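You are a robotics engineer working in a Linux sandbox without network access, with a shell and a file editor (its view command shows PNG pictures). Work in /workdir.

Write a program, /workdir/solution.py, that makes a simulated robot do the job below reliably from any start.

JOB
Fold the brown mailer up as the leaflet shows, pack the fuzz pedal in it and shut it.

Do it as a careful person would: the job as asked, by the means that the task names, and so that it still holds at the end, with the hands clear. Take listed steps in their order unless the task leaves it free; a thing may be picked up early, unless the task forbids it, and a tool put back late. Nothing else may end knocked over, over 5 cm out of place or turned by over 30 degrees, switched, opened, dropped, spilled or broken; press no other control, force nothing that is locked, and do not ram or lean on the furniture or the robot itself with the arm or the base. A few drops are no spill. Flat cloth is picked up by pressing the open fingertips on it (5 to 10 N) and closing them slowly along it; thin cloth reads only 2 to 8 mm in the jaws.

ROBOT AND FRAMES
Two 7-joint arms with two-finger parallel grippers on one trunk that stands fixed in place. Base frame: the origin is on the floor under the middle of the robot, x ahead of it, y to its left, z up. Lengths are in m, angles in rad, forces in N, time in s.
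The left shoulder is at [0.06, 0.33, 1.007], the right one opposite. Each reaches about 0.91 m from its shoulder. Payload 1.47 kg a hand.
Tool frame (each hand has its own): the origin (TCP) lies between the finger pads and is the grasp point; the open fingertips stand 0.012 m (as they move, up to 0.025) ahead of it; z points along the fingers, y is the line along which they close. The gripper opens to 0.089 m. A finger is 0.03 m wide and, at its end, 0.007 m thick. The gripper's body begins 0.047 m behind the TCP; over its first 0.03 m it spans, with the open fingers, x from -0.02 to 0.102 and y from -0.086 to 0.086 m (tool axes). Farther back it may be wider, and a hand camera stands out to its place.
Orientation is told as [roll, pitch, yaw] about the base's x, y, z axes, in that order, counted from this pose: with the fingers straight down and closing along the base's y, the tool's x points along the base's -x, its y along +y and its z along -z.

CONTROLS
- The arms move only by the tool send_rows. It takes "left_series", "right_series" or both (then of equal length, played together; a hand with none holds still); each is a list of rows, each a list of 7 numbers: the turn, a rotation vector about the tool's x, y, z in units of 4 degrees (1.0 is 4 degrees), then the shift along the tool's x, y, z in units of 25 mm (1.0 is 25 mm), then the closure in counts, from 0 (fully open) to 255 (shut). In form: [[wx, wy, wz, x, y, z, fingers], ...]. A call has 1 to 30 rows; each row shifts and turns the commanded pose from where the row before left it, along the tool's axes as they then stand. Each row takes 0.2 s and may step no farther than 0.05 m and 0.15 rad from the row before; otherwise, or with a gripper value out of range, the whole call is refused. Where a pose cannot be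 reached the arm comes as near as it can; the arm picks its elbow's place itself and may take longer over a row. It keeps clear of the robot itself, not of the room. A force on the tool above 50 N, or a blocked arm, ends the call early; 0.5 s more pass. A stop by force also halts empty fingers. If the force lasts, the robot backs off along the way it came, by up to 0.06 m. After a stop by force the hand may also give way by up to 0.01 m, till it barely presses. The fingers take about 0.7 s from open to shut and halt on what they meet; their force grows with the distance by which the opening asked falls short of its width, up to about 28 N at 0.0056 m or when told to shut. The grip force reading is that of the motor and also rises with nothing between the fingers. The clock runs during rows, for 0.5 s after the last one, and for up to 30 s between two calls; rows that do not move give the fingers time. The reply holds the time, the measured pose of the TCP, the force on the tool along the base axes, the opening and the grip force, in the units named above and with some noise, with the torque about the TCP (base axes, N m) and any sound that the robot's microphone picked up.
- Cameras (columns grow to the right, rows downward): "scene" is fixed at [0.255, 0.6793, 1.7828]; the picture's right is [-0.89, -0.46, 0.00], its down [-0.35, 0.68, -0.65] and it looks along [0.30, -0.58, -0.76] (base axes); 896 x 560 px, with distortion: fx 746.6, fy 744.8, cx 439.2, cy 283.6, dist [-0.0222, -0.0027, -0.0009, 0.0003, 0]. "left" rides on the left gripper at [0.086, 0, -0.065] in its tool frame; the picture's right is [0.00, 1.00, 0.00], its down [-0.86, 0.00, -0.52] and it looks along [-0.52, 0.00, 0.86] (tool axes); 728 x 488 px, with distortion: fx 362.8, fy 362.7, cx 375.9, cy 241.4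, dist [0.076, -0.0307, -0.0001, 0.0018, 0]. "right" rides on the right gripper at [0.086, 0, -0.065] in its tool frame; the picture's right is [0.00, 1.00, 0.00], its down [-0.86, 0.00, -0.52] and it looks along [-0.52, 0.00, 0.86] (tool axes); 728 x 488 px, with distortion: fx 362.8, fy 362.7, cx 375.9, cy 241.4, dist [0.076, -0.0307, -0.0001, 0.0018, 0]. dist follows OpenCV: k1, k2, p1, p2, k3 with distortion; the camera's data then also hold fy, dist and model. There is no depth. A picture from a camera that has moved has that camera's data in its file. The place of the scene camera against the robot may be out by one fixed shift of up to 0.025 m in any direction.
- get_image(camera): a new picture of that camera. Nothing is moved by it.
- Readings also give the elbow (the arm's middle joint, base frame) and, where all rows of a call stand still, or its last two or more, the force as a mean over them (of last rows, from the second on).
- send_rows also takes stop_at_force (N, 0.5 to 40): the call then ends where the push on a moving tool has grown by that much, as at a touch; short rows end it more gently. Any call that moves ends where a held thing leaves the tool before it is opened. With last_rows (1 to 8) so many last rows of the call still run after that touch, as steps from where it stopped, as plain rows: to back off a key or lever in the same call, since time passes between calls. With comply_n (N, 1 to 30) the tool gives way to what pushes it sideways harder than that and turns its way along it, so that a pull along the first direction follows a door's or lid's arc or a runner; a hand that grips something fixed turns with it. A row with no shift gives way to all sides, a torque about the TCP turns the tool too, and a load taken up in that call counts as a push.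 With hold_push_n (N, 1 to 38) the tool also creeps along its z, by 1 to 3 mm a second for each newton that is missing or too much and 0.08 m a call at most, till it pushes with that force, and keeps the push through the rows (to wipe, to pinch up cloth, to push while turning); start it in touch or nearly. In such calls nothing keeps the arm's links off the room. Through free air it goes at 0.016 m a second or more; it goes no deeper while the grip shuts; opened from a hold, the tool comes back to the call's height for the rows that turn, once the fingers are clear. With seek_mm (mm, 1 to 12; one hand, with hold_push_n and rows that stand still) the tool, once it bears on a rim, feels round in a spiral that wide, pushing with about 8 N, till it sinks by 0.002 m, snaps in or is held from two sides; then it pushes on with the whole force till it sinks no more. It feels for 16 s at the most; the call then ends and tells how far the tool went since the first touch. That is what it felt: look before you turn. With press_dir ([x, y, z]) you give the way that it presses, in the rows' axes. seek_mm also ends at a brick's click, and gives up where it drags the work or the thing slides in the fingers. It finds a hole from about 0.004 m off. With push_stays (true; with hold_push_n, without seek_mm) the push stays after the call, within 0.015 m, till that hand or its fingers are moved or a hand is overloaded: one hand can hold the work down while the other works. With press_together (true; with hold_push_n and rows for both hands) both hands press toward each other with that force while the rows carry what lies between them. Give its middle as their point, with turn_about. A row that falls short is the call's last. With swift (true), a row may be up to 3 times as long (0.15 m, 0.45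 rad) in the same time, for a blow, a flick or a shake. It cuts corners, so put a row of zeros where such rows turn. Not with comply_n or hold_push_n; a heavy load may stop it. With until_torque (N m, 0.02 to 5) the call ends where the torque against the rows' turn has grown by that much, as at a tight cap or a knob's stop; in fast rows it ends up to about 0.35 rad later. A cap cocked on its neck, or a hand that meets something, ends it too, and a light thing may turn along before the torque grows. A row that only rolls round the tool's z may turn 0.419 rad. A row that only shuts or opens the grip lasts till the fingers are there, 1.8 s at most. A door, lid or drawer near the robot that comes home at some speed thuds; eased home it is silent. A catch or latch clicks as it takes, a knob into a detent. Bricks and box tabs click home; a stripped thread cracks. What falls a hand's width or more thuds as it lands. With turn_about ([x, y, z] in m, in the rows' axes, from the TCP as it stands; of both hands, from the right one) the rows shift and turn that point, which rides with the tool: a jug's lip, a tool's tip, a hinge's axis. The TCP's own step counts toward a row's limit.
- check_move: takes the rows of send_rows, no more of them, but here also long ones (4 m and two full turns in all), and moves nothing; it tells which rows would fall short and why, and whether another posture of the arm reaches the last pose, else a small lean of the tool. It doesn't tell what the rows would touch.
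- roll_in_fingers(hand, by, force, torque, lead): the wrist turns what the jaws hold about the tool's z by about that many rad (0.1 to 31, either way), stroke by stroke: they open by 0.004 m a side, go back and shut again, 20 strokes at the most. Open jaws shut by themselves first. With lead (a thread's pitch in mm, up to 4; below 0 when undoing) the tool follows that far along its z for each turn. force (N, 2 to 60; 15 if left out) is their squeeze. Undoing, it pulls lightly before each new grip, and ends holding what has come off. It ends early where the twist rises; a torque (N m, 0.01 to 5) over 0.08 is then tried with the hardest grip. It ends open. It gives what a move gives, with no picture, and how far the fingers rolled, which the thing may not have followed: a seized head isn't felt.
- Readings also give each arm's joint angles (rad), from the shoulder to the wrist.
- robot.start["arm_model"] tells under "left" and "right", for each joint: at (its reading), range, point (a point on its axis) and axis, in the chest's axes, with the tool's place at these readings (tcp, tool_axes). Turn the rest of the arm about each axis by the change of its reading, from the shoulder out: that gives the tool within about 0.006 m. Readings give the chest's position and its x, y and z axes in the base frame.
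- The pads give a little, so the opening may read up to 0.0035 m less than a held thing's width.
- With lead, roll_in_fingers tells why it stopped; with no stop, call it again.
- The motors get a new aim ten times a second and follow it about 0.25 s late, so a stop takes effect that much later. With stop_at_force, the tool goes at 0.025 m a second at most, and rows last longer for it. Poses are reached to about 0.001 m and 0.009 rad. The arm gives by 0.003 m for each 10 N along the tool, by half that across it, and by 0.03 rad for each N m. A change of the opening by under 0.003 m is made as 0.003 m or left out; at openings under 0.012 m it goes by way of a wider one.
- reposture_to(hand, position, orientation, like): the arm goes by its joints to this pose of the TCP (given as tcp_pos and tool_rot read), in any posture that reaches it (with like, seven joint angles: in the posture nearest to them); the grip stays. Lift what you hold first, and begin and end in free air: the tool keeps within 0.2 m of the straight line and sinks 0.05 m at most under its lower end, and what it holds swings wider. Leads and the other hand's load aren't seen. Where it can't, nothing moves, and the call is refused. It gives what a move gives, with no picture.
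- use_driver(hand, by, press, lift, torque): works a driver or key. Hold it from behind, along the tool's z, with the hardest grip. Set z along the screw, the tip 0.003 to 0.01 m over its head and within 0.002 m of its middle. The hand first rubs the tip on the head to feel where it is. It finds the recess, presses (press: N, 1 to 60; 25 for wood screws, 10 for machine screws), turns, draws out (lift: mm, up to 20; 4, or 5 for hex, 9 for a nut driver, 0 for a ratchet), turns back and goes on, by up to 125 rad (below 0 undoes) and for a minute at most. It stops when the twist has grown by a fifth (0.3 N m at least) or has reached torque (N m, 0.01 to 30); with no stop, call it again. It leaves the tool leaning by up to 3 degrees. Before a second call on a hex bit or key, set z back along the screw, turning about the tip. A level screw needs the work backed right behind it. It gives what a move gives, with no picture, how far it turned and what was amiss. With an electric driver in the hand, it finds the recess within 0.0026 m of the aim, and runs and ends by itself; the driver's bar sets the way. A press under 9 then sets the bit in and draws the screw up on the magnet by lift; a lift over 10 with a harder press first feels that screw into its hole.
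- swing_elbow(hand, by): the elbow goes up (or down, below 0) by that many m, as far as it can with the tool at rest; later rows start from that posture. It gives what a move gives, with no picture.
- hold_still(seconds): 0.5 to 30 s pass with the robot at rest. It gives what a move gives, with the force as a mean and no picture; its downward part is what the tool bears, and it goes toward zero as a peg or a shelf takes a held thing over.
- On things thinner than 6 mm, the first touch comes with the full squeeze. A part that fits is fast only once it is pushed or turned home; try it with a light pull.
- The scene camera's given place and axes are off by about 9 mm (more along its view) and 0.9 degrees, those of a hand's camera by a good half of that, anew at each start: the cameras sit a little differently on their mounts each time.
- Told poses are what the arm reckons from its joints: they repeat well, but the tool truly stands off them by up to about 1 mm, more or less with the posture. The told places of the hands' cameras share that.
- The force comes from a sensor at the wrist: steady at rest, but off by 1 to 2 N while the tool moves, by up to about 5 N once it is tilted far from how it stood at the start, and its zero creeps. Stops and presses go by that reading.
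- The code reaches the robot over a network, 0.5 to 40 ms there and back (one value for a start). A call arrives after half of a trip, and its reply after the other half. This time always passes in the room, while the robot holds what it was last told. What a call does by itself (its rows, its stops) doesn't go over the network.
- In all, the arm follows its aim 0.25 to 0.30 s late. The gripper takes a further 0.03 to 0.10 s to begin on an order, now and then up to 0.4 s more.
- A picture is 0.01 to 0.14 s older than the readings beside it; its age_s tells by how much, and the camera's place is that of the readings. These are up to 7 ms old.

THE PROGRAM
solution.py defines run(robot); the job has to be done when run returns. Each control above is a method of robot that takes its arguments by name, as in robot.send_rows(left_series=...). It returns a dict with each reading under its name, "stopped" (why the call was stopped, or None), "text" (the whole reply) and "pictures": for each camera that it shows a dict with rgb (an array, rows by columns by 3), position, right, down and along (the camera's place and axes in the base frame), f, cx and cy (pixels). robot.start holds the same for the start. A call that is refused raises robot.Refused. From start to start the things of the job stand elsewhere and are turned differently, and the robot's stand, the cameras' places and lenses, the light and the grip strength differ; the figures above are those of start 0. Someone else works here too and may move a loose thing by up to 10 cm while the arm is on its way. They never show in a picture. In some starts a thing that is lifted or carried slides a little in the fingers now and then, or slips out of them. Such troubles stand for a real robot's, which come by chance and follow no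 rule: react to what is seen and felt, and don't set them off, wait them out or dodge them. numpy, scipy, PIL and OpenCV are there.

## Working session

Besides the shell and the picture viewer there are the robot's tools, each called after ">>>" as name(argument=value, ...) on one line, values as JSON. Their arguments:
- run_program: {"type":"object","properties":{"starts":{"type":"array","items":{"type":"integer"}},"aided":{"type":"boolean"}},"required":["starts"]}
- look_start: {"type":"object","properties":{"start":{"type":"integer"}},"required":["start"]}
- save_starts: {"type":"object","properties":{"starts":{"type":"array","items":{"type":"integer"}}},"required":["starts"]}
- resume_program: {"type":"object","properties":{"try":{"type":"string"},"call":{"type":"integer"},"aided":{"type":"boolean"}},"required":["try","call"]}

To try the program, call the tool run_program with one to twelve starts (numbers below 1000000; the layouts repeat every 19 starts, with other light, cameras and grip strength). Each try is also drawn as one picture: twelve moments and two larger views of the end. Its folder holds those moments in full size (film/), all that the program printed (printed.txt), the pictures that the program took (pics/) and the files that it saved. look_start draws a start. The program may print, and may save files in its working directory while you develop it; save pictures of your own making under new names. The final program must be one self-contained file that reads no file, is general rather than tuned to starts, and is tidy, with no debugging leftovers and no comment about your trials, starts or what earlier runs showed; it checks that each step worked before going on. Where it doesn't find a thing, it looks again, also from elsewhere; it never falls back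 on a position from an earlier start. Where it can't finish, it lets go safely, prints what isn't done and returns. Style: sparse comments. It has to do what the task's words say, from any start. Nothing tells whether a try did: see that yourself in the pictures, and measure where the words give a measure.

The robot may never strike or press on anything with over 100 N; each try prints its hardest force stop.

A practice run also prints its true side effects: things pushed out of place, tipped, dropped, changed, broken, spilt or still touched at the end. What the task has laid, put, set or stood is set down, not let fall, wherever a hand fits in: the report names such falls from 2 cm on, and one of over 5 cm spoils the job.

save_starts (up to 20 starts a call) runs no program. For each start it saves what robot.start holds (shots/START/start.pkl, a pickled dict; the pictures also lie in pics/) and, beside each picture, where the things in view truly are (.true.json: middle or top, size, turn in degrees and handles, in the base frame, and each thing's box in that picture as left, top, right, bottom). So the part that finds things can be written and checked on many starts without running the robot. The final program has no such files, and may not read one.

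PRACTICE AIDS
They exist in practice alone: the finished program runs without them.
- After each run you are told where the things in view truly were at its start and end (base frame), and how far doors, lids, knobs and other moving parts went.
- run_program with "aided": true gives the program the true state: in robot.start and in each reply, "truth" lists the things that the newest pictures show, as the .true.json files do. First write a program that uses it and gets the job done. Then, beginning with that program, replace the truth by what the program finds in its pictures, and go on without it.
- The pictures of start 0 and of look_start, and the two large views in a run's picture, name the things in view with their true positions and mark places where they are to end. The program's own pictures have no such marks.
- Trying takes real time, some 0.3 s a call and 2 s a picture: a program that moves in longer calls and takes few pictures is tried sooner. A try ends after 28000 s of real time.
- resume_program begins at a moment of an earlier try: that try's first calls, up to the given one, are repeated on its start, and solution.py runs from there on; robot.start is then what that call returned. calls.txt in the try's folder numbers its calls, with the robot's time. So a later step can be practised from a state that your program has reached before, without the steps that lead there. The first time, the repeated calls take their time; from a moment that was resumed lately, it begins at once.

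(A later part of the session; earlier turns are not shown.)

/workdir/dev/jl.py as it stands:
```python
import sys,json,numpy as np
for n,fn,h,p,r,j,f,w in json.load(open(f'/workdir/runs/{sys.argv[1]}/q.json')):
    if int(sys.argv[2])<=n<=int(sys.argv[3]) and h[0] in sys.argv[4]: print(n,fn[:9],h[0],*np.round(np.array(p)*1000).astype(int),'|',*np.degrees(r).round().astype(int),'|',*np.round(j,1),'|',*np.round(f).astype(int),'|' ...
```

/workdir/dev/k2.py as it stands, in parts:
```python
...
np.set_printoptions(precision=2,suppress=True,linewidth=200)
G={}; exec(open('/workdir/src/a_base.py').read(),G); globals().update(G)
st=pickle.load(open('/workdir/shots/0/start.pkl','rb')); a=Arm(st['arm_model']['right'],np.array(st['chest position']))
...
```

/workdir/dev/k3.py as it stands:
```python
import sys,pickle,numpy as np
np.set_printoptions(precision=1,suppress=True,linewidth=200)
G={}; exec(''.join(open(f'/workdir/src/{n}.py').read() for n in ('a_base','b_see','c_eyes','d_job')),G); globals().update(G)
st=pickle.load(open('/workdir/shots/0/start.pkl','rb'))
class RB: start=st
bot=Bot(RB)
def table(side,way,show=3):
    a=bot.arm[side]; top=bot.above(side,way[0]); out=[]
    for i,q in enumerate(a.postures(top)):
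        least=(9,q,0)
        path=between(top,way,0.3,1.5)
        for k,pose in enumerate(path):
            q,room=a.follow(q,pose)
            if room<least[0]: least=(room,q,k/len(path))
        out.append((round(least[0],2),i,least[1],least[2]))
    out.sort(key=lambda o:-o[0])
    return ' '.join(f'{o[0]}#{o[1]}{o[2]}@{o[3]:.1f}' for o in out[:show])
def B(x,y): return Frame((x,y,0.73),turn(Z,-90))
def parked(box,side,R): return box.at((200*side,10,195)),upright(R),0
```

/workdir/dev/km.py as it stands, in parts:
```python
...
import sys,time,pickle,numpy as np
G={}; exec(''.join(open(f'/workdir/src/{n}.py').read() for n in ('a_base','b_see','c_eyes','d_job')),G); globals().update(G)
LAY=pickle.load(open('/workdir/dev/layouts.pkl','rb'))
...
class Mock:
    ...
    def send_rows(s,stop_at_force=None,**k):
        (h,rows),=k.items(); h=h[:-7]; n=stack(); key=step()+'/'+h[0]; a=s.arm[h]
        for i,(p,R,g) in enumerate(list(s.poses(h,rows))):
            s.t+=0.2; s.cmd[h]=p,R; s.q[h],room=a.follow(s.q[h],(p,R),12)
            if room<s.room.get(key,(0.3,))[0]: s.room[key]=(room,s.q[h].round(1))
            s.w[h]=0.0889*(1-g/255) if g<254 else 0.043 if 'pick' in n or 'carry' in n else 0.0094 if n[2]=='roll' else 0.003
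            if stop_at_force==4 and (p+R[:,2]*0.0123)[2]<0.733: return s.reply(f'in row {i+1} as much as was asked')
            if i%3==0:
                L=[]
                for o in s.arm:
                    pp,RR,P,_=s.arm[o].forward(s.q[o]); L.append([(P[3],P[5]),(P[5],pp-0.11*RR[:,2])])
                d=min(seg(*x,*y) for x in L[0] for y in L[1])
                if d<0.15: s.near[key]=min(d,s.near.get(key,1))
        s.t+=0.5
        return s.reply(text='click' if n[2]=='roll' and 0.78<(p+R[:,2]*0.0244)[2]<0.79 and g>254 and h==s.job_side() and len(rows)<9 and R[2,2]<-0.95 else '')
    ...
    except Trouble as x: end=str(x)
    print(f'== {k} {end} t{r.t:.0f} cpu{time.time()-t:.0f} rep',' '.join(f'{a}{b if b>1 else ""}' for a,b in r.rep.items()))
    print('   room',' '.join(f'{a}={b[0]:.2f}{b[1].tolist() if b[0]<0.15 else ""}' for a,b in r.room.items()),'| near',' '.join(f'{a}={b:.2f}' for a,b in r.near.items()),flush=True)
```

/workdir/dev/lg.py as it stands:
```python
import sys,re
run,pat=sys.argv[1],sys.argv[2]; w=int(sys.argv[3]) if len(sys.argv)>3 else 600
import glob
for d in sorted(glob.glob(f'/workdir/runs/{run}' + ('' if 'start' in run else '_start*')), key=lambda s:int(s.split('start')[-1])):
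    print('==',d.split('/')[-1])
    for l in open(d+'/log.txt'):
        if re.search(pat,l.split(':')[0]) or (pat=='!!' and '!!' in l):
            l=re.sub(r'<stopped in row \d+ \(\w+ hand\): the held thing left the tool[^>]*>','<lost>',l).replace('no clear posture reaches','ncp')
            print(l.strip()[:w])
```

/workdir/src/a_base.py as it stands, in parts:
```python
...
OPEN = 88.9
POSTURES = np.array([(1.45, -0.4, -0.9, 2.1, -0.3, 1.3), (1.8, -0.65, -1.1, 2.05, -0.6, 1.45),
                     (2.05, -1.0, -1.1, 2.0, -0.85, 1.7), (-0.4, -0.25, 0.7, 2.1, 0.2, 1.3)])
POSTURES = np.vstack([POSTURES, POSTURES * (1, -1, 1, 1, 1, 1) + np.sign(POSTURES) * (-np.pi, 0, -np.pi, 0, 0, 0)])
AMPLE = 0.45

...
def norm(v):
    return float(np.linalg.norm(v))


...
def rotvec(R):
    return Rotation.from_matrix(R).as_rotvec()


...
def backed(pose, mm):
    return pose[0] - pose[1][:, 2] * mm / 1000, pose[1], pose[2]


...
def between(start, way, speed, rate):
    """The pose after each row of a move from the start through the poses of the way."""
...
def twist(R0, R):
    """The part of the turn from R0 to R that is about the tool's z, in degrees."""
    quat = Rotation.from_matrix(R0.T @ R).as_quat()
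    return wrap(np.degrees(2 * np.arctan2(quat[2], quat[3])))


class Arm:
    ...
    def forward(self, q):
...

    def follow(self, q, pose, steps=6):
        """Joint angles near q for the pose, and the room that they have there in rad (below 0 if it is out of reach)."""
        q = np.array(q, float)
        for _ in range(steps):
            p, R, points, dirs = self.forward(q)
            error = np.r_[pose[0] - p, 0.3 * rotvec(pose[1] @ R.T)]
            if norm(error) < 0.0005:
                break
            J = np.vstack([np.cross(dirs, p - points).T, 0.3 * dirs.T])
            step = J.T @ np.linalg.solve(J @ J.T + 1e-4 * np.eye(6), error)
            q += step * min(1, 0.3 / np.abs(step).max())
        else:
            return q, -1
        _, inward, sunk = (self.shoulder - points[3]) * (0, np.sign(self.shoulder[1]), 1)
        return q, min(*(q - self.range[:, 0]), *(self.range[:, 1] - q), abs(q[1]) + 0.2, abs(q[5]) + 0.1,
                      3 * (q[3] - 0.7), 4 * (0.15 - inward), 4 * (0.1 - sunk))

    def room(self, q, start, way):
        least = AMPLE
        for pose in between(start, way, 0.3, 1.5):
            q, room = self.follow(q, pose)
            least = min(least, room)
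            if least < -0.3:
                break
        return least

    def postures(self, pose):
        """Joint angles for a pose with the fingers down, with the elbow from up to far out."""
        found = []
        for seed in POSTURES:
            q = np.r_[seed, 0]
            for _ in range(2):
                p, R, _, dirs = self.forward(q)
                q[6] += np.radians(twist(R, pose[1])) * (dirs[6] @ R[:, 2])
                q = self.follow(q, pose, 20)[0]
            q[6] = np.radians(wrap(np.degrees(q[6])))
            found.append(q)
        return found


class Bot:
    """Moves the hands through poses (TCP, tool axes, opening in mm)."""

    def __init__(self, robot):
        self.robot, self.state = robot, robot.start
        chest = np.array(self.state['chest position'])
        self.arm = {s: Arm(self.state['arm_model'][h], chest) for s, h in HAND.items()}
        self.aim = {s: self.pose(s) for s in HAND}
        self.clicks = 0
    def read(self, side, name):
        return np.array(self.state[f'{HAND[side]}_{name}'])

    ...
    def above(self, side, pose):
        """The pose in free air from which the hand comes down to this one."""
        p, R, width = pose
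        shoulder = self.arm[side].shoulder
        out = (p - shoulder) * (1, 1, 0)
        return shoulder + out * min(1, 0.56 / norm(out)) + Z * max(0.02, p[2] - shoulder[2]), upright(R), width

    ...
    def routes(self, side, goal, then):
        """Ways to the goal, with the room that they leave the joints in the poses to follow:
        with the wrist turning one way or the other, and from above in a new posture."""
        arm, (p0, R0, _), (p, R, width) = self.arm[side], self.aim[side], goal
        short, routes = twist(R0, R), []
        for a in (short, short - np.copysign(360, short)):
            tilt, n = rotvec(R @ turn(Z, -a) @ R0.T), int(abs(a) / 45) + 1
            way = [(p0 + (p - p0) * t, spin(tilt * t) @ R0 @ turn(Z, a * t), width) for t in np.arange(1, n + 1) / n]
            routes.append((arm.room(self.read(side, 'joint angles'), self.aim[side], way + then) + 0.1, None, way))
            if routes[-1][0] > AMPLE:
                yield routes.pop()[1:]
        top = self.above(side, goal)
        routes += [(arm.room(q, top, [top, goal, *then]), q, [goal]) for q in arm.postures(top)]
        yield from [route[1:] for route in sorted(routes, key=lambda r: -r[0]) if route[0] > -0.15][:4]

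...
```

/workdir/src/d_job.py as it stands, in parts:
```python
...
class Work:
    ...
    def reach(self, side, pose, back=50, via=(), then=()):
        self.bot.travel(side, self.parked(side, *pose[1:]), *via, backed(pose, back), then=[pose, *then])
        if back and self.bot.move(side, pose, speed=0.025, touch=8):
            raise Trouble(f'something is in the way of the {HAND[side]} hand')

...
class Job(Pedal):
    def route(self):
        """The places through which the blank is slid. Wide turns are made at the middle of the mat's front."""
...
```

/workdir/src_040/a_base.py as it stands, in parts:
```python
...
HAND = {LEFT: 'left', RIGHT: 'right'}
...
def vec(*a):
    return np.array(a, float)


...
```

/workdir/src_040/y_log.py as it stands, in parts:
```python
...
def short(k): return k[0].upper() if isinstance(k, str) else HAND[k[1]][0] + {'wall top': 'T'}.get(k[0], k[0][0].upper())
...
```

```bash
cd /workdir && python - <<'E'
exec(open('/dev/stdin').read()) if 0 else None
def sub(s,a,b,n=1):
    assert s.count(a)>=1,a
    assert n==0 or s.count(a)==n,(a,s.count(a))
    return s.replace(a,b)
s=open('src/a_base.py').read()
s=sub(s,"(2.05, -1.0, -1.1, 2.0, -0.85, 1.7), (-0.4","(2.05, -1.0, -1.1, 2.0, -0.85, 1.7), (2.3, -1.4, -0.95, 1.95, -1.1, 2.05),\n                     (-0.4")
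s=sub(s,"3 * (q[3] - 0.7), 4 * (0.15 - inward)","np.interp(q[3], [0.55, 0.65, 1.1], [-1, 0.1, 0.6]), 4 * (0.24 - inward)")
s=sub(s,"if least < -0.3:","if least < -0.7:")
s=sub(s,"if route[0] > -0.15][:4]","if route[0] > -0.6][:6]")
open('src/a_base.py','w').write(s)
E
cat > dev/ed.py <<'E'
class F:
    def __init__(s,n): s.p=f'/workdir/src/{n}.py'; s.s=open(s.p).read()
    def sub(s,a,b,n=1):
        assert s.s.count(a)>=1,a
        assert n==0 or s.s.count(a)==n,(a,s.s.count(a))
        s.s=s.s.replace(a,b); open(s.p,'w').write(s.s); return s
    def cut(s,a,b,new):
        i=s.s.index(a); j=s.s.index(b,i) if b else len(s.s); s.s=s.s[:i]+new+s.s[j:]; open(s.p,'w').write(s.s); return s
E
(python dev/km.py 0 1 2 3 4 5 6 7 8 9 > /tmp/k1.txt 2>&1 &  python dev/km.py 10 11 12 13 14 15 16 17 18 > /tmp/k2.txt 2>&1; wait); cat /tmp/k1.txt /tmp/k2.txt | sed 's/ rep .*//; s/[a-z_ ]*\/[lr]=0\.[12][0-9]\(\[[^]]*\]\)\?//g; s/, /,/g'
```

```text
== 0 ok t789 cpu8
 fold_front/r=-0.17[3.2,0.3,-2.4,2.6,0.4,0.5,2.1] see -/r=0.08[3.0,0.3,-2.7,2.3,0.1,1.1,1.8] hold/l=0.09[3.0,-0.2,-2.4,2.8,-0.2,-0.3,2.3] |
Could not yet slide the blank to the table's edge: the blank is not to be seen
== 1 ok t876 cpu10
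 crease_back/r=-0.49[1.9,0.6,-0.8,2.4,-0.8,0.2,3.5] fold_front/r=0.07[-0.8,-0.6,2.1,2.6,-0.0,0.2,3.0] pack/r=-0.01[0.2,1.1,0.7,0.6,-0.6,1.6,0.0] see - | near 
== 2 ok t902 cpu8
 see fold_ears/l=0.08[-0.6,0.8,1.6,1.6,2.4,-1.6,-0.7] see - |
== 3 ok t783 cpu8
 fold_front/r=-0.17[3.2,0.3,-2.4,2.6,0.4,0.5,2.1] see -/r=0.06[3.0,0.3,-2.6,2.3,0.1,1.1,1.8] pack/r=-0.49[3.3,-1.1,-2.5,0.6,-0.6,1.6,0.2] |
== 4 ok t884 cpu9
   room crease_back/r=-0.38[2.2,-1.5,-1.1,2.1,-1.3,1.9,-3.4] see -/r=-0.41[2.3,-1.3,-1.0,1.9,-1.1,2.0,-3.5] fold_front/r=-0.39[2.2,-1.5,-1.2,2.1,-1.3,1.9,-3.4] pack/r=0.01[3.0,-0.9,-2.2,1.8,-0.8,0.9,2.8] see - | near 
== 5 ok t816 cpu8
 fold_front/r=-0.17[3.2,0.3,-2.4,2.6,0.4,0.5,2.1] see -/r=0.06[3.0,0.3,-2.6,2.3,0.1,1.1,1.8] hold/r=0.07[3.0,-0.4,-2.2,2.7,0.5,-0.3,1.7] roll/r=0.07[3.0,-0.4,-2.2,2.7,0.5,-0.3,1.7] see - |
== 6 ok t787 cpu7
 fold_front/r=-0.17[3.2,0.3,-2.4,2.6,0.4,0.5,2.1] see -/r=0.06[3.0,0.3,-2.6,2.3,0.1,1.1,1.8] hold/r=0.07[3.0,-0.4,-2.2,2.7,0.5,-0.3,1.7] roll/r=0.07[3.0,-0.4,-2.2,2.7,0.5,-0.3,1.7] pack/r=-0.21[3.2,-1.1,-2.4,0.6,-0.6,1.6,1.6] see - |
== 7 ok t862 cpu7
   room crease_back/r=-0.41[2.2,-1.5,-1.2,2.1,-1.3,1.9,-3.5] see -/r=-0.44[2.3,-1.3,-1.0,1.9,-1.1,2.0,-3.5] fold_front/r=-0.42[2.2,-1.5,-1.2,2.1,-1.3,1.9,-3.5] see - | near 
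Could not yet slide the blank to the table's edge: the blank won't come to the table's edge
Could not yet slide the blank to the table's edge: the blank won't come to the table's edge
Could not yet slide the blank to the table's edge: the blank won't come to the table's edge
== 8 could not slide the blank to the table's edge t1243 cpu25
   room clear_way/r=0.09[1.0,1.1,-0.8,1.3,0.7,0.7,0.5] | near 
Could not yet pack the pedal: the pedal is out of reach
Could not yet pack the pedal: the pedal is out of reach
Could not yet pack the pedal: the pedal is out of reach
== 9 could not pack the pedal t562 cpu9
   room crease_back/r=-0.16[2.1,0.5,-0.9,2.5,-0.4,0.2,3.2] fold_front/r=-0.35[2.3,-1.5,-1.2,2.1,-1.3,1.8,-3.4] see -/r=-0.37[2.4,-1.3,-1.0,1.9,-1.1,2.0,-3.4] | near 
== 10 ok t864 cpu8
 crease_back/r=0.07[3.0,-0.5,-2.5,2.3,0.0,0.3,2.0] fold_front/r=-0.13[3.2,0.2,-2.4,2.6,0.3,0.5,2.1] see -/r=0.09[3.0,0.2,-2.7,2.2,0.1,1.1,1.8] hold/r=-0.24[3.3,-0.3,-2.7,2.3,0.7,0.4,1.5] roll/r=-0.24[3.3,-0.3,-2.7,2.3,0.7,0.4,1.5] see roll/r=-0.13[3.2,-0.0,-2.9,2.1,-0.0,1.1,1.9] pack/r=0.05[3.0,-0.8,-2.2,1.9,-0.9,0.9,2.8] see - | near 
== 11 ok t860 cpu9
 fold_front/r=-0.17[3.2,0.3,-2.4,2.6,0.4,0.5,2.1] see -/r=0.06[3.0,0.3,-2.6,2.3,0.1,1.1,1.8] |
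Could not yet pack the pedal: the pedal is out of reach
Could not yet pack the pedal: the pedal is out of reach
Could not yet pack the pedal: the pedal is out of reach
== 12 could not pack the pedal t623 cpu9
   room crease_back/r=-0.22[-0.7,1.4,1.9,2.1,-1.2,1.8,-3.3] see -/r=-0.25[-0.7,1.3,2.1,1.9,-1.1,1.9,-3.3] fold_front/r=-0.22[-0.7,1.4,1.9,2.1,-1.2,1.8,-3.3] |
== 13 ok t864 cpu9
 fold_front/r=-0.14[3.2,0.5,-2.2,2.7,0.6,0.6,2.0] see - hold/r=0.06[3.0,-0.4,-2.2,2.7,0.4,-0.3,1.8] see fold_ears/l=0.08[-0.6,0.8,1.6,1.6,2.4,-1.6,-0.7] roll/r=0.06[3.0,-0.4,-2.2,2.7,0.4,-0.3,1.8] see - |
== 14 ok t895 cpu8
 fold_front/r=-0.14[3.2,0.5,-2.2,2.7,0.6,0.6,2.0] see - hold/r=0.07[3.0,-0.4,-2.2,2.7,0.4,-0.3,1.8] see fold_ears/l=0.08[-0.6,0.8,1.6,1.6,2.4,-1.6,-0.7] roll/r=0.07[3.0,-0.4,-2.2,2.7,0.4,-0.3,1.8] see - |
Could not yet pack the pedal: the pedal is out of reach
Could not yet pack the pedal: the pedal is out of reach
Could not yet pack the pedal: the pedal is out of reach
== 15 could not pack the pedal t658 cpu8
   room crease_back/r=-0.38[2.2,-1.5,-1.1,2.1,-1.3,1.9,-3.4] see -/r=-0.41[2.3,-1.3,-1.0,1.9,-1.1,2.0,-3.5] fold_front/r=-0.39[2.2,-1.5,-1.2,2.1,-1.3,1.9,-3.4] | near 
Could not yet slide the blank to the table's edge: the blank is not to be seen
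== 16 ok t852 cpu8
   room crease_back/r=-0.09[-1.0,-0.6,2.3,2.3,-0.2,0.3,3.1] fold_front/r=-0.22[2.4,-1.4,-1.2,2.1,-1.2,1.8,-3.3] see -/r=-0.25[2.5,-1.2,-1.1,1.9,-1.1,1.9,-3.3] pack/r=-1.52[0.5,0.1,-0.1,1.8,0.3,1.3,4.6] |
== 17 ok t831 cpu8
 fold_front/r=-0.17[3.2,0.3,-2.4,2.6,0.4,0.5,2.1] see -/r=0.08[3.0,0.3,-2.7,2.3,0.1,1.1,1.8] hold/l=0.08[3.0,-0.2,-2.4,2.8,-0.2,-0.3,2.3] |
== 18 ok t855 cpu9
 crease_back/r=-0.49[1.9,0.6,-0.8,2.4,-0.8,0.2,3.5] fold_front/r=0.07[-0.8,-0.6,2.1,2.6,-0.0,0.2,3.0] pack/r=-1.43[0.4,0.0,-0.1,1.9,0.3,1.3,4.5] see - | near 
```

```bash
cd /workdir && python dev/jl.py 040_start11 322 332 r; sed -n 324,330p runs/040_start11/calls.txt; python dev/jl.py 040_start0 55 95 r; python dev/jl.py 040_start8 85 115 r
```

```text
322 pack r 400 -31 844 | 0 -25 91 | -0.4 0.9 1.4 2.0 2.3 -0.7 -0.3 | 0 0 0 | 24
323 pack r 469 -162 926 | 0 0 90 | -0.4 0.8 1.3 1.6 2.3 -1.4 -0.5 | 0 0 0 | 24
326 pack r 468 -161 999 | 0 0 91 | -0.4 0.8 1.4 1.5 2.4 -1.5 -0.6 | 0 0 0 | 24
327 pack r 430 -360 1050 | 0 0 180 | 0.9 -0.6 -0.8 2.1 -0.4 1.4 0.3 | 0 0 0 | 24
328 pick r 686 -107 866 | 0 0 -179 | 0.8 0.9 -0.7 1.2 0.6 1.2 0.1 | 0 0 0 | 76
330 pick r 684 -107 790 | 0 0 -179 | 0.8 1.0 -0.7 1.2 0.6 1.1 0.0 | 0 0 0 | 76
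331 pick r 684 -107 755 | 0 0 -179 | 0.8 1.0 -0.6 1.3 0.6 1.1 0.0 | 0 0 0 | 76
332 pick r 684 -107 762 | 0 0 -179 | 0.8 1.0 -0.7 1.3 0.6 1.1 0.0 | 0 0 0 | 46
324 490.9 s check_move
325 493.0 s send_rows
326 493.0 s get_image
327 493.1 s check_move
328 494.9 s send_rows
329 494.9 s get_image
330 496.0 s send_rows
55 crease_ba r 493 -61 983 | 0 0 90 | 1.4 0.2 -0.9 1.8 0.1 1.2 2.0 | 0 0 0 | 69
57 crease_ba r 383 -82 983 | 0 0 90 | 1.5 -0.3 -0.7 2.2 -0.2 1.2 2.4 | 0 0 0 | 69
59 crease_ba r 435 -192 924 | 0 0 90 | 1.4 -0.3 -1.0 2.4 -0.3 1.0 2.2 | 0 0 0 | 69
60 crease_ba r 289 7 760 | -30 0 90 | -0.7 -0.7 2.0 2.6 0.6 0.2 2.4 | 0 -1 -1 | 0
61 crease_ba r 311 8 721 | -30 0 90 | -1.0 -0.7 2.3 2.6 0.7 0.0 2.4 | 0 0 0 | 0
62 crease_ba r 450 8 880 | -30 0 90 | -0.9 -0.6 1.8 2.3 0.4 0.4 2.1 | -1 0 0 | 0
63 crease_ba r 329 7 803 | -30 0 90 | -0.6 -0.7 1.9 2.6 0.6 0.2 2.3 | 0 0 0 | 0
64 crease_ba r 416 -71 903 | 0 -20 90 | -0.3 -0.2 0.8 2.4 0.6 0.8 1.6 | 0 0 0 | 0
68 crease_ba r 443 -45 813 | 0 -20 90 | -0.2 0.3 0.8 2.4 0.3 0.4 1.8 | 0 0 0 | 0
69 crease_ba r 442 -45 772 | 0 -20 90 | -0.1 0.4 0.7 2.4 0.2 0.3 1.9 | 0 0 -1 | 0
70 crease_ba r 443 -45 761 | 0 -20 90 | -0.1 0.4 0.6 2.4 0.2 0.3 1.9 | -2 -2 8 | 0
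75 crease_ba r 442 -46 781 | 0 -20 90 | -0.1 0.4 0.7 2.4 0.2 0.3 1.8 | 0 0 -1 | 0
76 crease_ba r 442 -69 848 | 0 -20 90 | -0.3 0.1 0.8 2.4 0.4 0.5 1.7 | 0 0 -1 | 0
77 crease_ba r 435 -191 926 | 0 0 90 | -0.4 -0.3 0.7 2.4 0.2 1.0 1.8 | 0 0 0 | 0
78 see r 494 -62 984 | 0 0 90 | -0.3 0.2 0.9 1.8 -0.2 1.2 2.3 | 0 0 0 | 70
80 see r 385 -82 984 | 0 0 90 | -0.3 -0.3 0.8 2.2 0.3 1.2 2.0 | 0 0 0 | 70
82 see r 438 -192 925 | 0 0 90 | -0.4 -0.2 0.7 2.4 0.2 1.0 1.8 | 0 0 0 | 70
83 fold_fron r 289 -10 762 | -30 0 91 | -0.7 -0.6 2.0 2.7 0.2 0.1 2.8 | 0 0 -1 | 0
84 fold_fron r 312 -10 723 | -30 0 91 | -1.0 -0.7 2.2 2.7 0.2 -0.1 2.7 | 0 0 0 | 0
85 fold_fron r 399 -11 785 | -25 -8 95 | -1.5 -0.3 2.4 2.6 0.0 -0.1 2.4 | -3 1 1 | 0
86 fold_fron r 404 -11 781 | -25 -8 95 | -1.6 -0.3 2.4 2.6 0.0 -0.1 2.4 | -5 -1 6 | 0
87 fold_fron r 340 -9 785 | -30 0 91 | -0.8 -0.5 1.9 2.7 0.2 0.1 2.6 | 0 0 0 | 0
88 fold_fron r 330 -10 802 | -30 0 91 | -0.7 -0.5 1.8 2.7 0.2 0.1 2.6 | 0 -1 -1 | 0
89 fold_fron r 438 -191 925 | 0 0 91 | -0.2 -0.2 0.6 2.3 0.1 1.0 1.8 | 0 0 0 | 0
90 see r 497 -62 984 | 0 0 91 | -0.1 0.2 0.7 1.8 -0.1 1.2 2.2 | 0 0 0 | 70
92 see r 387 -83 984 | 0 0 91 | -0.1 -0.3 0.7 2.2 0.2 1.2 2.1 | 0 0 0 | 70
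94 see r 452 -193 924 | 0 0 91 | -0.2 -0.1 0.5 2.3 0.1 1.0 1.8 | 0 0 0 | 70
85 lay_out r 430 -360 1050 | 0 0 90 | 0.9 -0.6 -0.8 2.1 -0.4 1.4 1.9 | 0 0 0 | 89
89 crease_ba r 547 7 983 | 0 0 91 | 1.1 0.5 -0.7 1.4 0.3 1.3 2.0 | 0 1 0 | 70
91 crease_ba r 438 -16 983 | 0 0 91 | 1.3 0.1 -0.7 1.9 0.1 1.2 2.2 | 0 0 0 | 70
93 crease_ba r 492 -126 924 | 0 0 91 | 1.2 0.1 -0.7 2.1 0.1 1.0 1.9 | 0 0 0 | 70
94 crease_ba r 342 71 760 | -30 0 91 | 2.0 0.6 -0.9 2.4 -0.2 0.2 3.0 | -1 -1 0 | 0
95 crease_ba r 364 72 720 | -30 0 91 | 1.9 0.8 -0.8 2.3 0.1 0.1 2.7 | -1 -1 1 | 0
96 crease_ba r 504 74 880 | -30 0 91 | 1.7 0.6 -1.0 2.0 0.1 0.4 2.4 | -2 -1 0 | 0
97 crease_ba r 382 71 802 | -30 0 91 | 2.1 0.6 -1.0 2.3 0.1 0.2 2.6 | -1 -1 1 | 0
98 crease_ba r 470 -4 902 | 0 -20 92 | 1.5 0.2 -1.0 2.1 0.7 0.8 1.6 | 1 1 1 | 0
102 crease_ba r 498 21 812 | 0 -20 91 | 1.3 0.6 -0.8 2.0 1.0 0.8 1.4 | 1 0 1 | 0
103 crease_ba r 498 21 773 | 0 -20 91 | 1.3 0.6 -0.7 2.0 1.1 0.8 1.4 | 1 1 1 | 0
104 crease_ba r 498 21 761 | 0 -20 91 | 1.2 0.7 -0.7 2.0 1.2 0.7 1.3 | -2 -1 9 | 0
109 crease_ba r 497 21 782 | 0 -20 91 | 1.3 0.6 -0.7 2.0 1.1 0.8 1.4 | 1 1 1 | 0
110 crease_ba r 498 -2 847 | 0 -20 91 | 1.3 0.5 -0.9 2.0 0.9 0.8 1.5 | 1 0 1 | 0
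111 crease_ba r 492 -126 924 | 0 0 91 | 1.7 0.2 -1.3 2.1 0.3 1.0 1.8 | 0 0 0 | 0
112 see r 549 6 983 | 0 0 91 | 1.3 0.6 -1.0 1.4 0.5 1.4 1.9 | 0 0 1 | 70
114 see r 440 -16 983 | 0 0 91 | 1.9 0.2 -1.3 1.9 0.2 1.2 2.1 | 0 0 0 | 70
```

```bash
cd /workdir && python - <<'E'
exec(open('dev/ed.py').read())
f=F('a_base')
f.cut("POSTURES = np.array([","AMPLE","""POSTURES = ((1.45, -0.4, -0.9, 2.1, -0.3, 1.3), (1.8, -0.65, -1.1, 2.05, -0.6, 1.45), (2.05, -1.0, -1.1, 2.0, -0.85, 1.7),
            (2.3, -1.4, -0.95, 1.95, -1.1, 2.05), (0.3, -0.2, 0.05, 2.1, 0, 1.3), (-0.8, -0.45, 1.0, 2.05, 0.4, 1.35))
""")
f.cut("    def follow(self, q, pose","class Bot:",'''    def follow(self, q, pose, steps=6):
        """Joint angles near q for the pose, and the elbow's place, or None if the pose is out of reach."""
        q = np.array(q, float)
        for _ in range(steps):
            p, R, points, dirs = self.forward(q)
            error = np.r_[pose[0] - p, 0.3 * rotvec(pose[1] @ R.T)]
            if norm(error) < 0.0005:
                return q, points[3] if q[3] > 0.62 else None
            J = np.vstack([np.cross(dirs, p - points).T, 0.3 * dirs.T])
            step = J.T @ np.linalg.solve(J @ J.T + 1e-4 * np.eye(6), error)
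            q += step * min(1, 0.3 / np.abs(step).max())
        return q, None

    def track(self, q, start, way):
        """The joints' angles along the way, and how much room the elbow keeps. That is below 0 if it falls short."""
        angles, room = [q], AMPLE
        for pose in between(start, way, 0.3, 1.5):
            q, elbow = self.follow(q, pose, 9)
            if elbow is None:
                return np.array(angles), -1
            angles.append(q)
            _, inward, sunk = (self.shoulder - elbow) * (0, np.sign(self.shoulder[1]), 1)
            room = min(room, q[3] - 0.5, 4 * (0.26 - inward), 4 * (0.1 - sunk))
        return np.array(angles), room

    def merit(self, angles, room):
        """The least room in rad, also to the joints' limits; somewhat less where shoulder or wrist pass straight."""
        straight = np.maximum(0, 0.25 - np.abs(angles[:, [1, 5]]).min(0)).sum()
        return min(room, (angles - self.range[:, 0]).min(), (self.range[:, 1] - angles).min()) - 0.3 * straight

    def postures(self, start, way):
        """Postures for the start, which has the fingers down, each with its merit for the way."""
        found = []
        for seed in POSTURES:
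            q = np.r_[seed, 0]
            for _ in range(2):
                _, R, _, dirs = self.forward(q)
                q[6] += np.radians(twist(R, start[1])) * (dirs[6] @ R[:, 2])
                q = self.follow(q, start, 20)[0]
            angles, room = self.track(q, start, [start, *way])
            for shoulder, wrist in ((0, 0), (1, 0), (0, 1), (1, 1)):
                twin = angles * (1, 1 - 2 * shoulder, 1, 1, 1, 1 - 2 * wrist, 1) + np.pi * vec(shoulder, 0, shoulder, 0, wrist, 0, wrist)
                twin -= 2 * np.pi * np.round(twin[0] / (2 * np.pi))
                found.append((self.merit(twin, room) - 0.1 * wrist - 0.02 * shoulder, twin[0]))
        return found


''')
f.sub('''            routes.append((arm.room(self.read(side, 'joint angles'), self.aim[side], way + then) + 0.1, None, way))
''','''            routes.append((arm.merit(*arm.track(self.read(side, 'joint angles'), self.aim[side], way + then)) + 0.1, None, way))
''')
f.sub('''        top = self.above(side, goal)
        routes += [(arm.room(q, top, [top, goal, *then]), q, [goal]) for q in arm.postures(top)]
''','''        routes += [(merit, q, [goal]) for merit, q in arm.postures(self.above(side, goal), [goal, *then])]
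''')
f.sub("if routes[-1][0] > AMPLE:","if routes[-1][0] > AMPLE - 0.05:").sub("AMPLE = 0.45","AMPLE = 0.5")
f=F('d_job')
f.sub("backed(pose, back), then=[pose, *then])","backed(pose, back),\n                        then=[pose, *then, self.parked(side, *[pose, *then][-1][1:])])")
s=open('dev/km.py').read()
s=s.replace("s.q[h],room=a.follow(s.q[h],(p,R),12)","s.q[h],el=a.follow(s.q[h],(p,R),12); room=-1 if el is None else min(*(s.q[h]-a.range[:,0]),*(a.range[:,1]-s.q[h]))")
s=s.replace("' '.join(f'{a}{b if b>1 else \"\"}' for a,b in r.rep.items()))","sum(r.rep.values()))").replace("for a,b in r.room.items())","for a,b in r.room.items() if b[0]<0.2)").replace("b[1].tolist() if b[0]<0.15","str(b[1].tolist()).replace(chr(32),str()) if b[0]<0.1")
open('dev/km.py','w').write(s)
E
cat > dev/kall.sh <<'E'
cd /workdir; python dev/km.py 0 1 2 3 4 5 6 7 8 9 > /tmp/k1.txt 2>&1 &  python dev/km.py 10 11 12 13 14 15 16 17 18 > /tmp/k2.txt 2>&1; wait; cat /tmp/k1.txt /tmp/k2.txt | uniq
E
bash dev/kall.sh
```

```text
== 0 ok t740 cpu5 rep 16
   room hold/l=0.19 see roll/r=0.02[-0.5,0.9,1.6,1.5,2.3,-1.6,-0.5] | near roll/l=0.13 see roll/l=0.14 roll/r=0.15
Could not yet slide the blank to the table's edge: the blank is not to be seen
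== 1 ok t791 cpu7 rep 15
   room hold/l=0.17 | near roll/r=0.15
== 2 ok t810 cpu6 rep 15
   room see roll/r=0.03[-0.5,0.8,1.6,1.5,2.3,-1.6,-0.5] | near roll/l=0.13 see roll/l=0.14 roll/r=0.15
== 3 ok t727 cpu5 rep 12
   room  | near roll/r=0.15
== 4 ok t773 cpu6 rep 15
   room hold/l=0.19 see fold_ears/l=-0.04[-0.4,0.9,1.5,1.3,2.2,-1.7,-0.8] | near 
== 5 ok t761 cpu6 rep 15
   room see roll/r=0.02[-0.5,0.9,1.6,1.5,2.3,-1.6,-0.5] | near roll/l=0.13 see roll/l=0.14 roll/r=0.15
== 6 ok t729 cpu7 rep 13
   room hold/r=-1.00[-0.3,0.3,1.2,2.5,1.6,-0.2,0.7] see roll/r=0.02[-0.5,0.9,1.6,1.5,2.3,-1.6,-0.5] | near roll/l=0.13 see roll/l=0.14 roll/r=0.15
== 7 ok t767 cpu6 rep 17
   room crease_back/r=-0.08[3.1,-0.5,-2.6,2.2,0.2,0.3,1.9] see -/r=0.15 hold/l=0.19 see fold_ears/l=-0.04[-0.4,0.9,1.5,1.3,2.2,-1.7,-0.8] | near 
Could not yet slide the blank to the table's edge: the blank won't come to the table's edge
== 8 could not slide the blank to the table's edge t1241 cpu22 rep 42
   room  | near 
Could not yet pack the pedal: the pedal is out of reach
== 9 could not pack the pedal t537 cpu7 rep 13
   room fold_front/r=0.13 fold_ears/l=0.17 | near roll/r=0.15
== 10 ok t781 cpu7 rep 18
   room crease_back/r=0.07[3.0,-0.5,-2.5,2.3,0.0,0.3,2.0] hold/l=0.19 see fold_ears/l=-0.04[-0.4,0.9,1.5,1.3,2.2,-1.7,-0.7] | near 
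== 11 ok t812 cpu7 rep 18
   room  | near roll/r=0.15
Could not yet pack the pedal: the pedal is out of reach
== 12 could not pack the pedal t597 cpu7 rep 14
   room fold_ears/l=0.15 roll/l=0.16 | near roll/r=0.14
== 13 ok t776 cpu7 rep 14
   room see roll/r=0.03[-0.5,0.8,1.6,1.5,2.3,-1.6,-0.5] | near roll/l=0.13 see roll/l=0.14 roll/r=0.15
== 14 ok t812 cpu7 rep 14
   room see roll/r=0.03[-0.5,0.8,1.6,1.5,2.3,-1.6,-0.5] | near roll/l=0.13 see roll/l=0.14 roll/r=0.15
Could not yet pack the pedal: the pedal is out of reach
== 15 could not pack the pedal t615 cpu7 rep 15
   room  | near roll/r=0.15
Could not yet slide the blank to the table's edge: the blank is not to be seen
== 16 ok t820 cpu7 rep 18
   room fold_ears/l=0.15 roll/l=0.16 pack/r=-1.42[1.5,0.2,-1.1,1.8,0.4,1.3,4.5] shut/r=-1.00[0.5,1.3,1.4,0.4,1.9,-1.7,-0.7] see -/r=-1.00[0.9,1.2,1.7,-0.5,1.3,-1.9,-1.2] | near roll/r=0.14 shut/r=0.15
== 17 ok t779 cpu6 rep 18
   room see roll/r=0.02[-0.5,0.9,1.6,1.5,2.3,-1.6,-0.5] | near roll/l=0.13 see roll/l=0.14 roll/r=0.15
== 18 ok t808 cpu7 rep 18
   room hold/l=0.17 pack/r=-1.41[1.6,0.0,-1.3,1.9,0.3,1.3,4.5] shut/r=-1.00[0.5,1.2,1.2,0.4,2.2,-1.6,-0.7] see -/r=-0.53[-0.0,1.4,2.2,1.4,1.6,-2.2,-0.2] | near roll/r=0.15 shut/r=0.13
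```

```bash
cd /workdir && python dev/lg.py 040_start4 'roll' 1500 | grep -o ".\{80\}other arm.\{100\}"; python - <<'E'
import json,glob
exec(open('/workdir/dev/k3.py').read())
def seg(a,b,c,d):
    t=np.linspace(0,1,12)[:,None]; return np.linalg.norm((a+t*(b-a))[:,None]-(c+t*(d-c))[None],axis=2).min()
for s in (0,4,15,17,11):
    L=json.load(open(f'/workdir/runs/040_start{s}/q.json')); last={}; best={}
    for n,fn,h,p,r,j,f,w in L:
        last[h]=np.array(j)
        if len(last)==2:
            S=[]
            for side in HAND:
                pp,RR,P,_=bot.arm[side].forward(last[HAND[side]]); S.append([(P[3],P[5]),(P[5],pp-0.11*RR[:,2])])
            for a in (0,1):
                for b in (0,1):
                    d=seg(*S[0][a],*S[1][b])
                    if d<best.get((a,b),(9,))[0]: best[a,b]=(round(d,3),n,fn,S[0][0][0].round(2).tolist(),S[1][0][0].round(2).tolist())
    print(s,best)
E
```

```text
0 {(0, 0): (np.float64(0.226), 62, 'crease_back', [0.23, 0.18, 1.2], [0.0, -0.16, 1.25]), (0, 1): (np.float64(0.181), 62, 'crease_back', [0.23, 0.18, 1.2], [0.0, -0.16, 1.25]), (1, 0): (np.float64(0.19), 279, 'open_lid', [0.05, 0.28, 1.3], [0.12, -0.22, 1.28]), (1, 1): (np.float64(0.145), 198, 'roll', [0.2, 0.35, 1.27], [0.19, -0.34, 1.27])}
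4 {(0, 0): (np.float64(0.167), 273, 'roll', [0.04, 0.11, 1.21], [0.09, -0.1, 1.2]), (0, 1): (np.float64(0.171), 309, 'roll', [0.04, 0.1, 1.19], [0.16, -0.21, 1.26]), (1, 0): (np.float64(0.164), 309, 'roll', [0.04, 0.1, 1.19], [0.16, -0.21, 1.26]), (1, 1): (np.float64(0.148), 234, 'roll', [0.2, 0.31, 1.27], [0.03, -0.07, 1.15])}
15 {(0, 0): (np.float64(0.214), 246, 'roll', [0.22, 0.38, 1.25], [0.02, -0.05, 1.09]), (0, 1): (np.float64(0.178), 88, 'crease_back', [0.26, 0.19, 1.18], [0.07, -0.17, 1.26]), (1, 0): (np.float64(0.185), 318, 'open_lid', [0.26, 0.54, 1.09], [0.05, -0.06, 1.12]), (1, 1): (np.float64(0.146), 289, 'roll', [0.29, 0.48, 1.13], [0.05, -0.06, 1.12])}
17 {(0, 0): (np.float64(0.207), 209, 'roll', [0.2, 0.35, 1.27], [-0.04, -0.06, 1.09]), (0, 1): (np.float64(0.18), 71, 'crease_back', [0.23, 0.18, 1.19], [-0.0, -0.16, 1.25]), (1, 0): (np.float64(0.183), 278, 'open_lid', [0.27, 0.53, 1.07], [0.05, -0.13, 1.22]), (1, 1): (np.float64(0.145), 249, 'roll', [0.29, 0.46, 1.14], [0.05, -0.13, 1.22])}
11 {(0, 0): (np.float64(0.169), 244, 'roll', [0.19, 0.38, 1.27], [0.26, -0.23, 1.2]), (0, 1): (np.float64(0.169), 244, 'roll', [0.19, 0.38, 1.27], [0.26, -0.23, 1.2]), (1, 0): (np.float64(0.14), 292, 'roll', [0.26, 0.47, 1.18], [0.31, -0.34, 1.17]), (1, 1): (np.float64(0.125), 282, 'roll', [0.28, 0.49, 1.13], [0.31, -0.34, 1.17])}
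```

```bash
cd /workdir && python dev/lg.py 040_start15 'survey|clear|pick|pack|let_go' 500; python dev/jl.py 040_start15 334 345 r; python dev/lg.py 040_start8 'survey|clear' 900;  python dev/lg.py 038 'clear' 700; cat shots/15/*.true.json 2>/dev/null | head -c 600; ls shots/15
```

```text
== 040_start15
1-6 t6 survey: [1]@522,-43,732/32,P790,-40,745/100/0 (q0.65* -1,0/-0.0) (p-1,1/-0) | F l0 r0
132-137 t265 let_go: [134]@477,25,732/-87 | F r1 l1
328-334 t694 pack:  | F r1 l1
335-341 t708 pick: {right : (: the arm is stretched; short by 0.098 m and 0.279 rad; ncp } {right : (: joint 1, 7 at its end; short by 0.039 m and 0.367 rad; ncp} {right : (: the arm is stretched; short by 0.062 m and 0.227 rad; ncp } {right : (: joint 7 at its end; short by 0.031 m and 0.314 rad; ncp th} {right : (: joint 1 at its end; short by 0.042 m and 0.157 rad; ncp th} {right : (: the arm is stretched; short by 0.019 m and 0.175 rad; ncp } {right : (: the arm is stretched; short by 0.006 
342-342 t713 pack: [342]P794,-114,761/-36/10,<right hand out of reach, approached as far as the arm can: row 20 (row 20: joint 1 at its end (1 is at the sho> !!Could not yet pack the pedal: the right hand was stopped: out of reach | F r2
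343-349 t726 let_go: [344]P794,-115,749/-36/8,<touch> [345]P794,-114,745/-36/0 | F l0 r2
350-351 t727 pack:  | F l0 r0
352-358 t744 pick: {right : (: the arm is stretched; short by 0.097 m and 0.279 rad; ncp } {right : (: joint 1, 7 at its end; short by 0.04 m and 0.384 rad; ncp } {right : (: the arm is stretched; short by 0.062 m and 0.227 rad; ncp } {right : (: joint 7 at its end; short by 0.031 m and 0.314 rad; ncp th} {right : (: joint 1 at its end; short by 0.043 m and 0.157 rad; ncp th} {right : (: the arm is stretched; short by 0.02 m and 0.192 rad; ncp t} {right : (: the arm is stretched; short by 0.005 
359-363 t752 let_go:  | F l0 r1
364-365 t754 pack:  | F l1 r0
366-372 t766 pick: {right : (: the arm is stretched; short by 0.074 m and 0.105 rad; ncp } {right : (: joint 7 at its end; short by 0.018 m and 0.227 rad; ncp th} {right : (: the arm is stretched; short by 0.011 m and 0.0 rad; ncp th} {right : (: joint 7 at its end; short by 0.018 m and 0.227 rad; ncp th} (p-0,1/0) [372]P795,-114,761/-36/0 | F r2
373-373 t767 pack: [373]P793,-123,764/-52/0,<right hand out of reach, approached as far as the arm can: row 4 (row 4: the arm is stretched; short by 0.003 > !!Could not yet pack the pedal: the right hand was stopped: out of reach | F r2
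374-380 t779 let_go: [375]P793,-122,746/-52/0,<touch> !!TROUBLE could not pack the pedal | F l0 r1
334 pack r 430 -360 1050 | 0 0 -180 | 1.0 -0.6 -0.8 2.1 -0.4 1.4 0.3 | -1 0 0 | 24
335 pick r 777 -110 854 | 14 31 -74 | 2.8 -1.3 -2.0 0.9 -0.5 1.0 -1.5 | 0 0 1 | 76
337 pick r 784 -69 793 | 14 31 -74 | 3.0 -1.4 -2.1 0.7 -0.6 1.0 -1.5 | 0 0 1 | 76
338 pick r 785 -50 763 | 14 31 -73 | 3.1 -1.6 -1.7 0.6 -1.0 1.1 -1.5 | 0 0 1 | 76
339 pick r 786 -53 765 | 14 31 -73 | 3.1 -1.6 -1.7 0.6 -1.0 1.1 -1.5 | 0 1 0 | 46
340 pick r 786 -53 765 | 14 31 -73 | 3.1 -1.6 -1.7 0.6 -1.0 1.1 -1.5 | 0 0 1 | 46
341 pick r 786 -53 781 | 14 31 -73 | 3.1 -1.6 -1.7 0.6 -1.0 1.1 -1.4 | 0 1 -1 | 46
342 pack r 783 -106 782 | 1 35 144 | 3.1 -1.6 -1.5 1.0 -2.2 1.6 1.6 | -1 -1 -2 | 46
344 let_go r 783 -106 770 | 1 35 144 | 3.1 -1.7 -1.5 1.0 -2.3 1.6 1.5 | -1 0 0 | 46
345 let_go r 783 -107 769 | 1 35 143 | 3.1 -1.7 -1.5 1.0 -2.3 1.6 1.6 | -1 0 0 | 58
== 040_start8
1-6 t5 survey: [1]@532,79,732/-10,P771,2,745/-41/0 (q0.83* 1,-4/0.0) (p2,-4/0) | F l0 r0
7-24 t41 clear_way: {right : (: the arm is stretched; short by 0.097 m and 0.14 rad; ncp t} {right : (: joint 7 at its end; short by 0.008 m and 0.087 rad; ncp th} {right : (: the arm is stretched; short by 0.044 m and 0.07 rad; another posture of the arm} {right : (: joint 1, 7 at its end; short by 0.013 m and 0.122 rad; another posture of the a} {right : (: the arm is stretched; short by 0.008 m and 0.017 rad; another posture of the ar} {right : (: joint 7 at its end; short by 0.023 m and 0.262 rad; another posture of the arm } {right : (: the arm is stretched; short by 0.012 m and 0.017 rad; ncp } {right : (: joint 7 at its end; short by 0.035 m and 0.401 rad; ncp th} (p-1,2/0) [15]P771,3,759/-41/1 [16]P762,-2,757/29/8 [17]P762,-3,753/29/8 [18]P762,-2,748/29/8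,<touch> [19]P762,-1,745/29/0 (p-3,-0/-1) {right : (: the arm is stretched; short by 0.041 m and 0.052 rad; ncp } {right : (: t
== 038_start0
== 038_start2
== 038_start5
7-24 t41 clear_way: (p-5,4/-3) [13]P607,-149,748/11/0 [15]P607,-149,764/9/0 [16]P716,-154,764/60/0 [18]P716,-154,746/60/0,<touch> (p-4,-1/1) (q0.80 -6,-2/0.1) (p-6,-2/-1) | F l0 r2
== 038_start8
== 038_start11
7-24 t40 clear_way: (p-1,6/1) [13]P590,-86,745/-21/0 [15]P590,-85,760/-21/0 [16]P685,-106,761/0/0 [18]P684,-105,746/0/0,<touch> (p-2,5/0) {right : (: the arm is stretched; short by 0.046 m and 0.0 rad; ncp th} {right : (: joint 7 at its end; short by 0.01 m and 0.209 rad; ncp the} {right : (: the arm is stretched; short by 0.169 m and 0.0 rad; ncp th} {right : (: joint 7 at its end; short by 0.021 m and 0.349 rad; ncp th} (q0.64 -5,6/0.3) (p-) | F l0 r2
== 038_start12
== 038_start15
== 038_start17
7-24 t42 clear_way: {right : (: the arm is stretched; short by 0.074 m and 0.035 rad; ncp } {right : (: joint 7 at its end; short by 0.017 m and 0.314 rad; ncp th} (p-1,1/-1) [15]P685,-202,763/-142/0 [16]P661,142,764/-150/0 [18]P661,143,745/-150/0,<touch> (p-1,-0/-2) (q0.75 -2,0/0.1) (p-) | F l0 r2
pics
start.pkl
```

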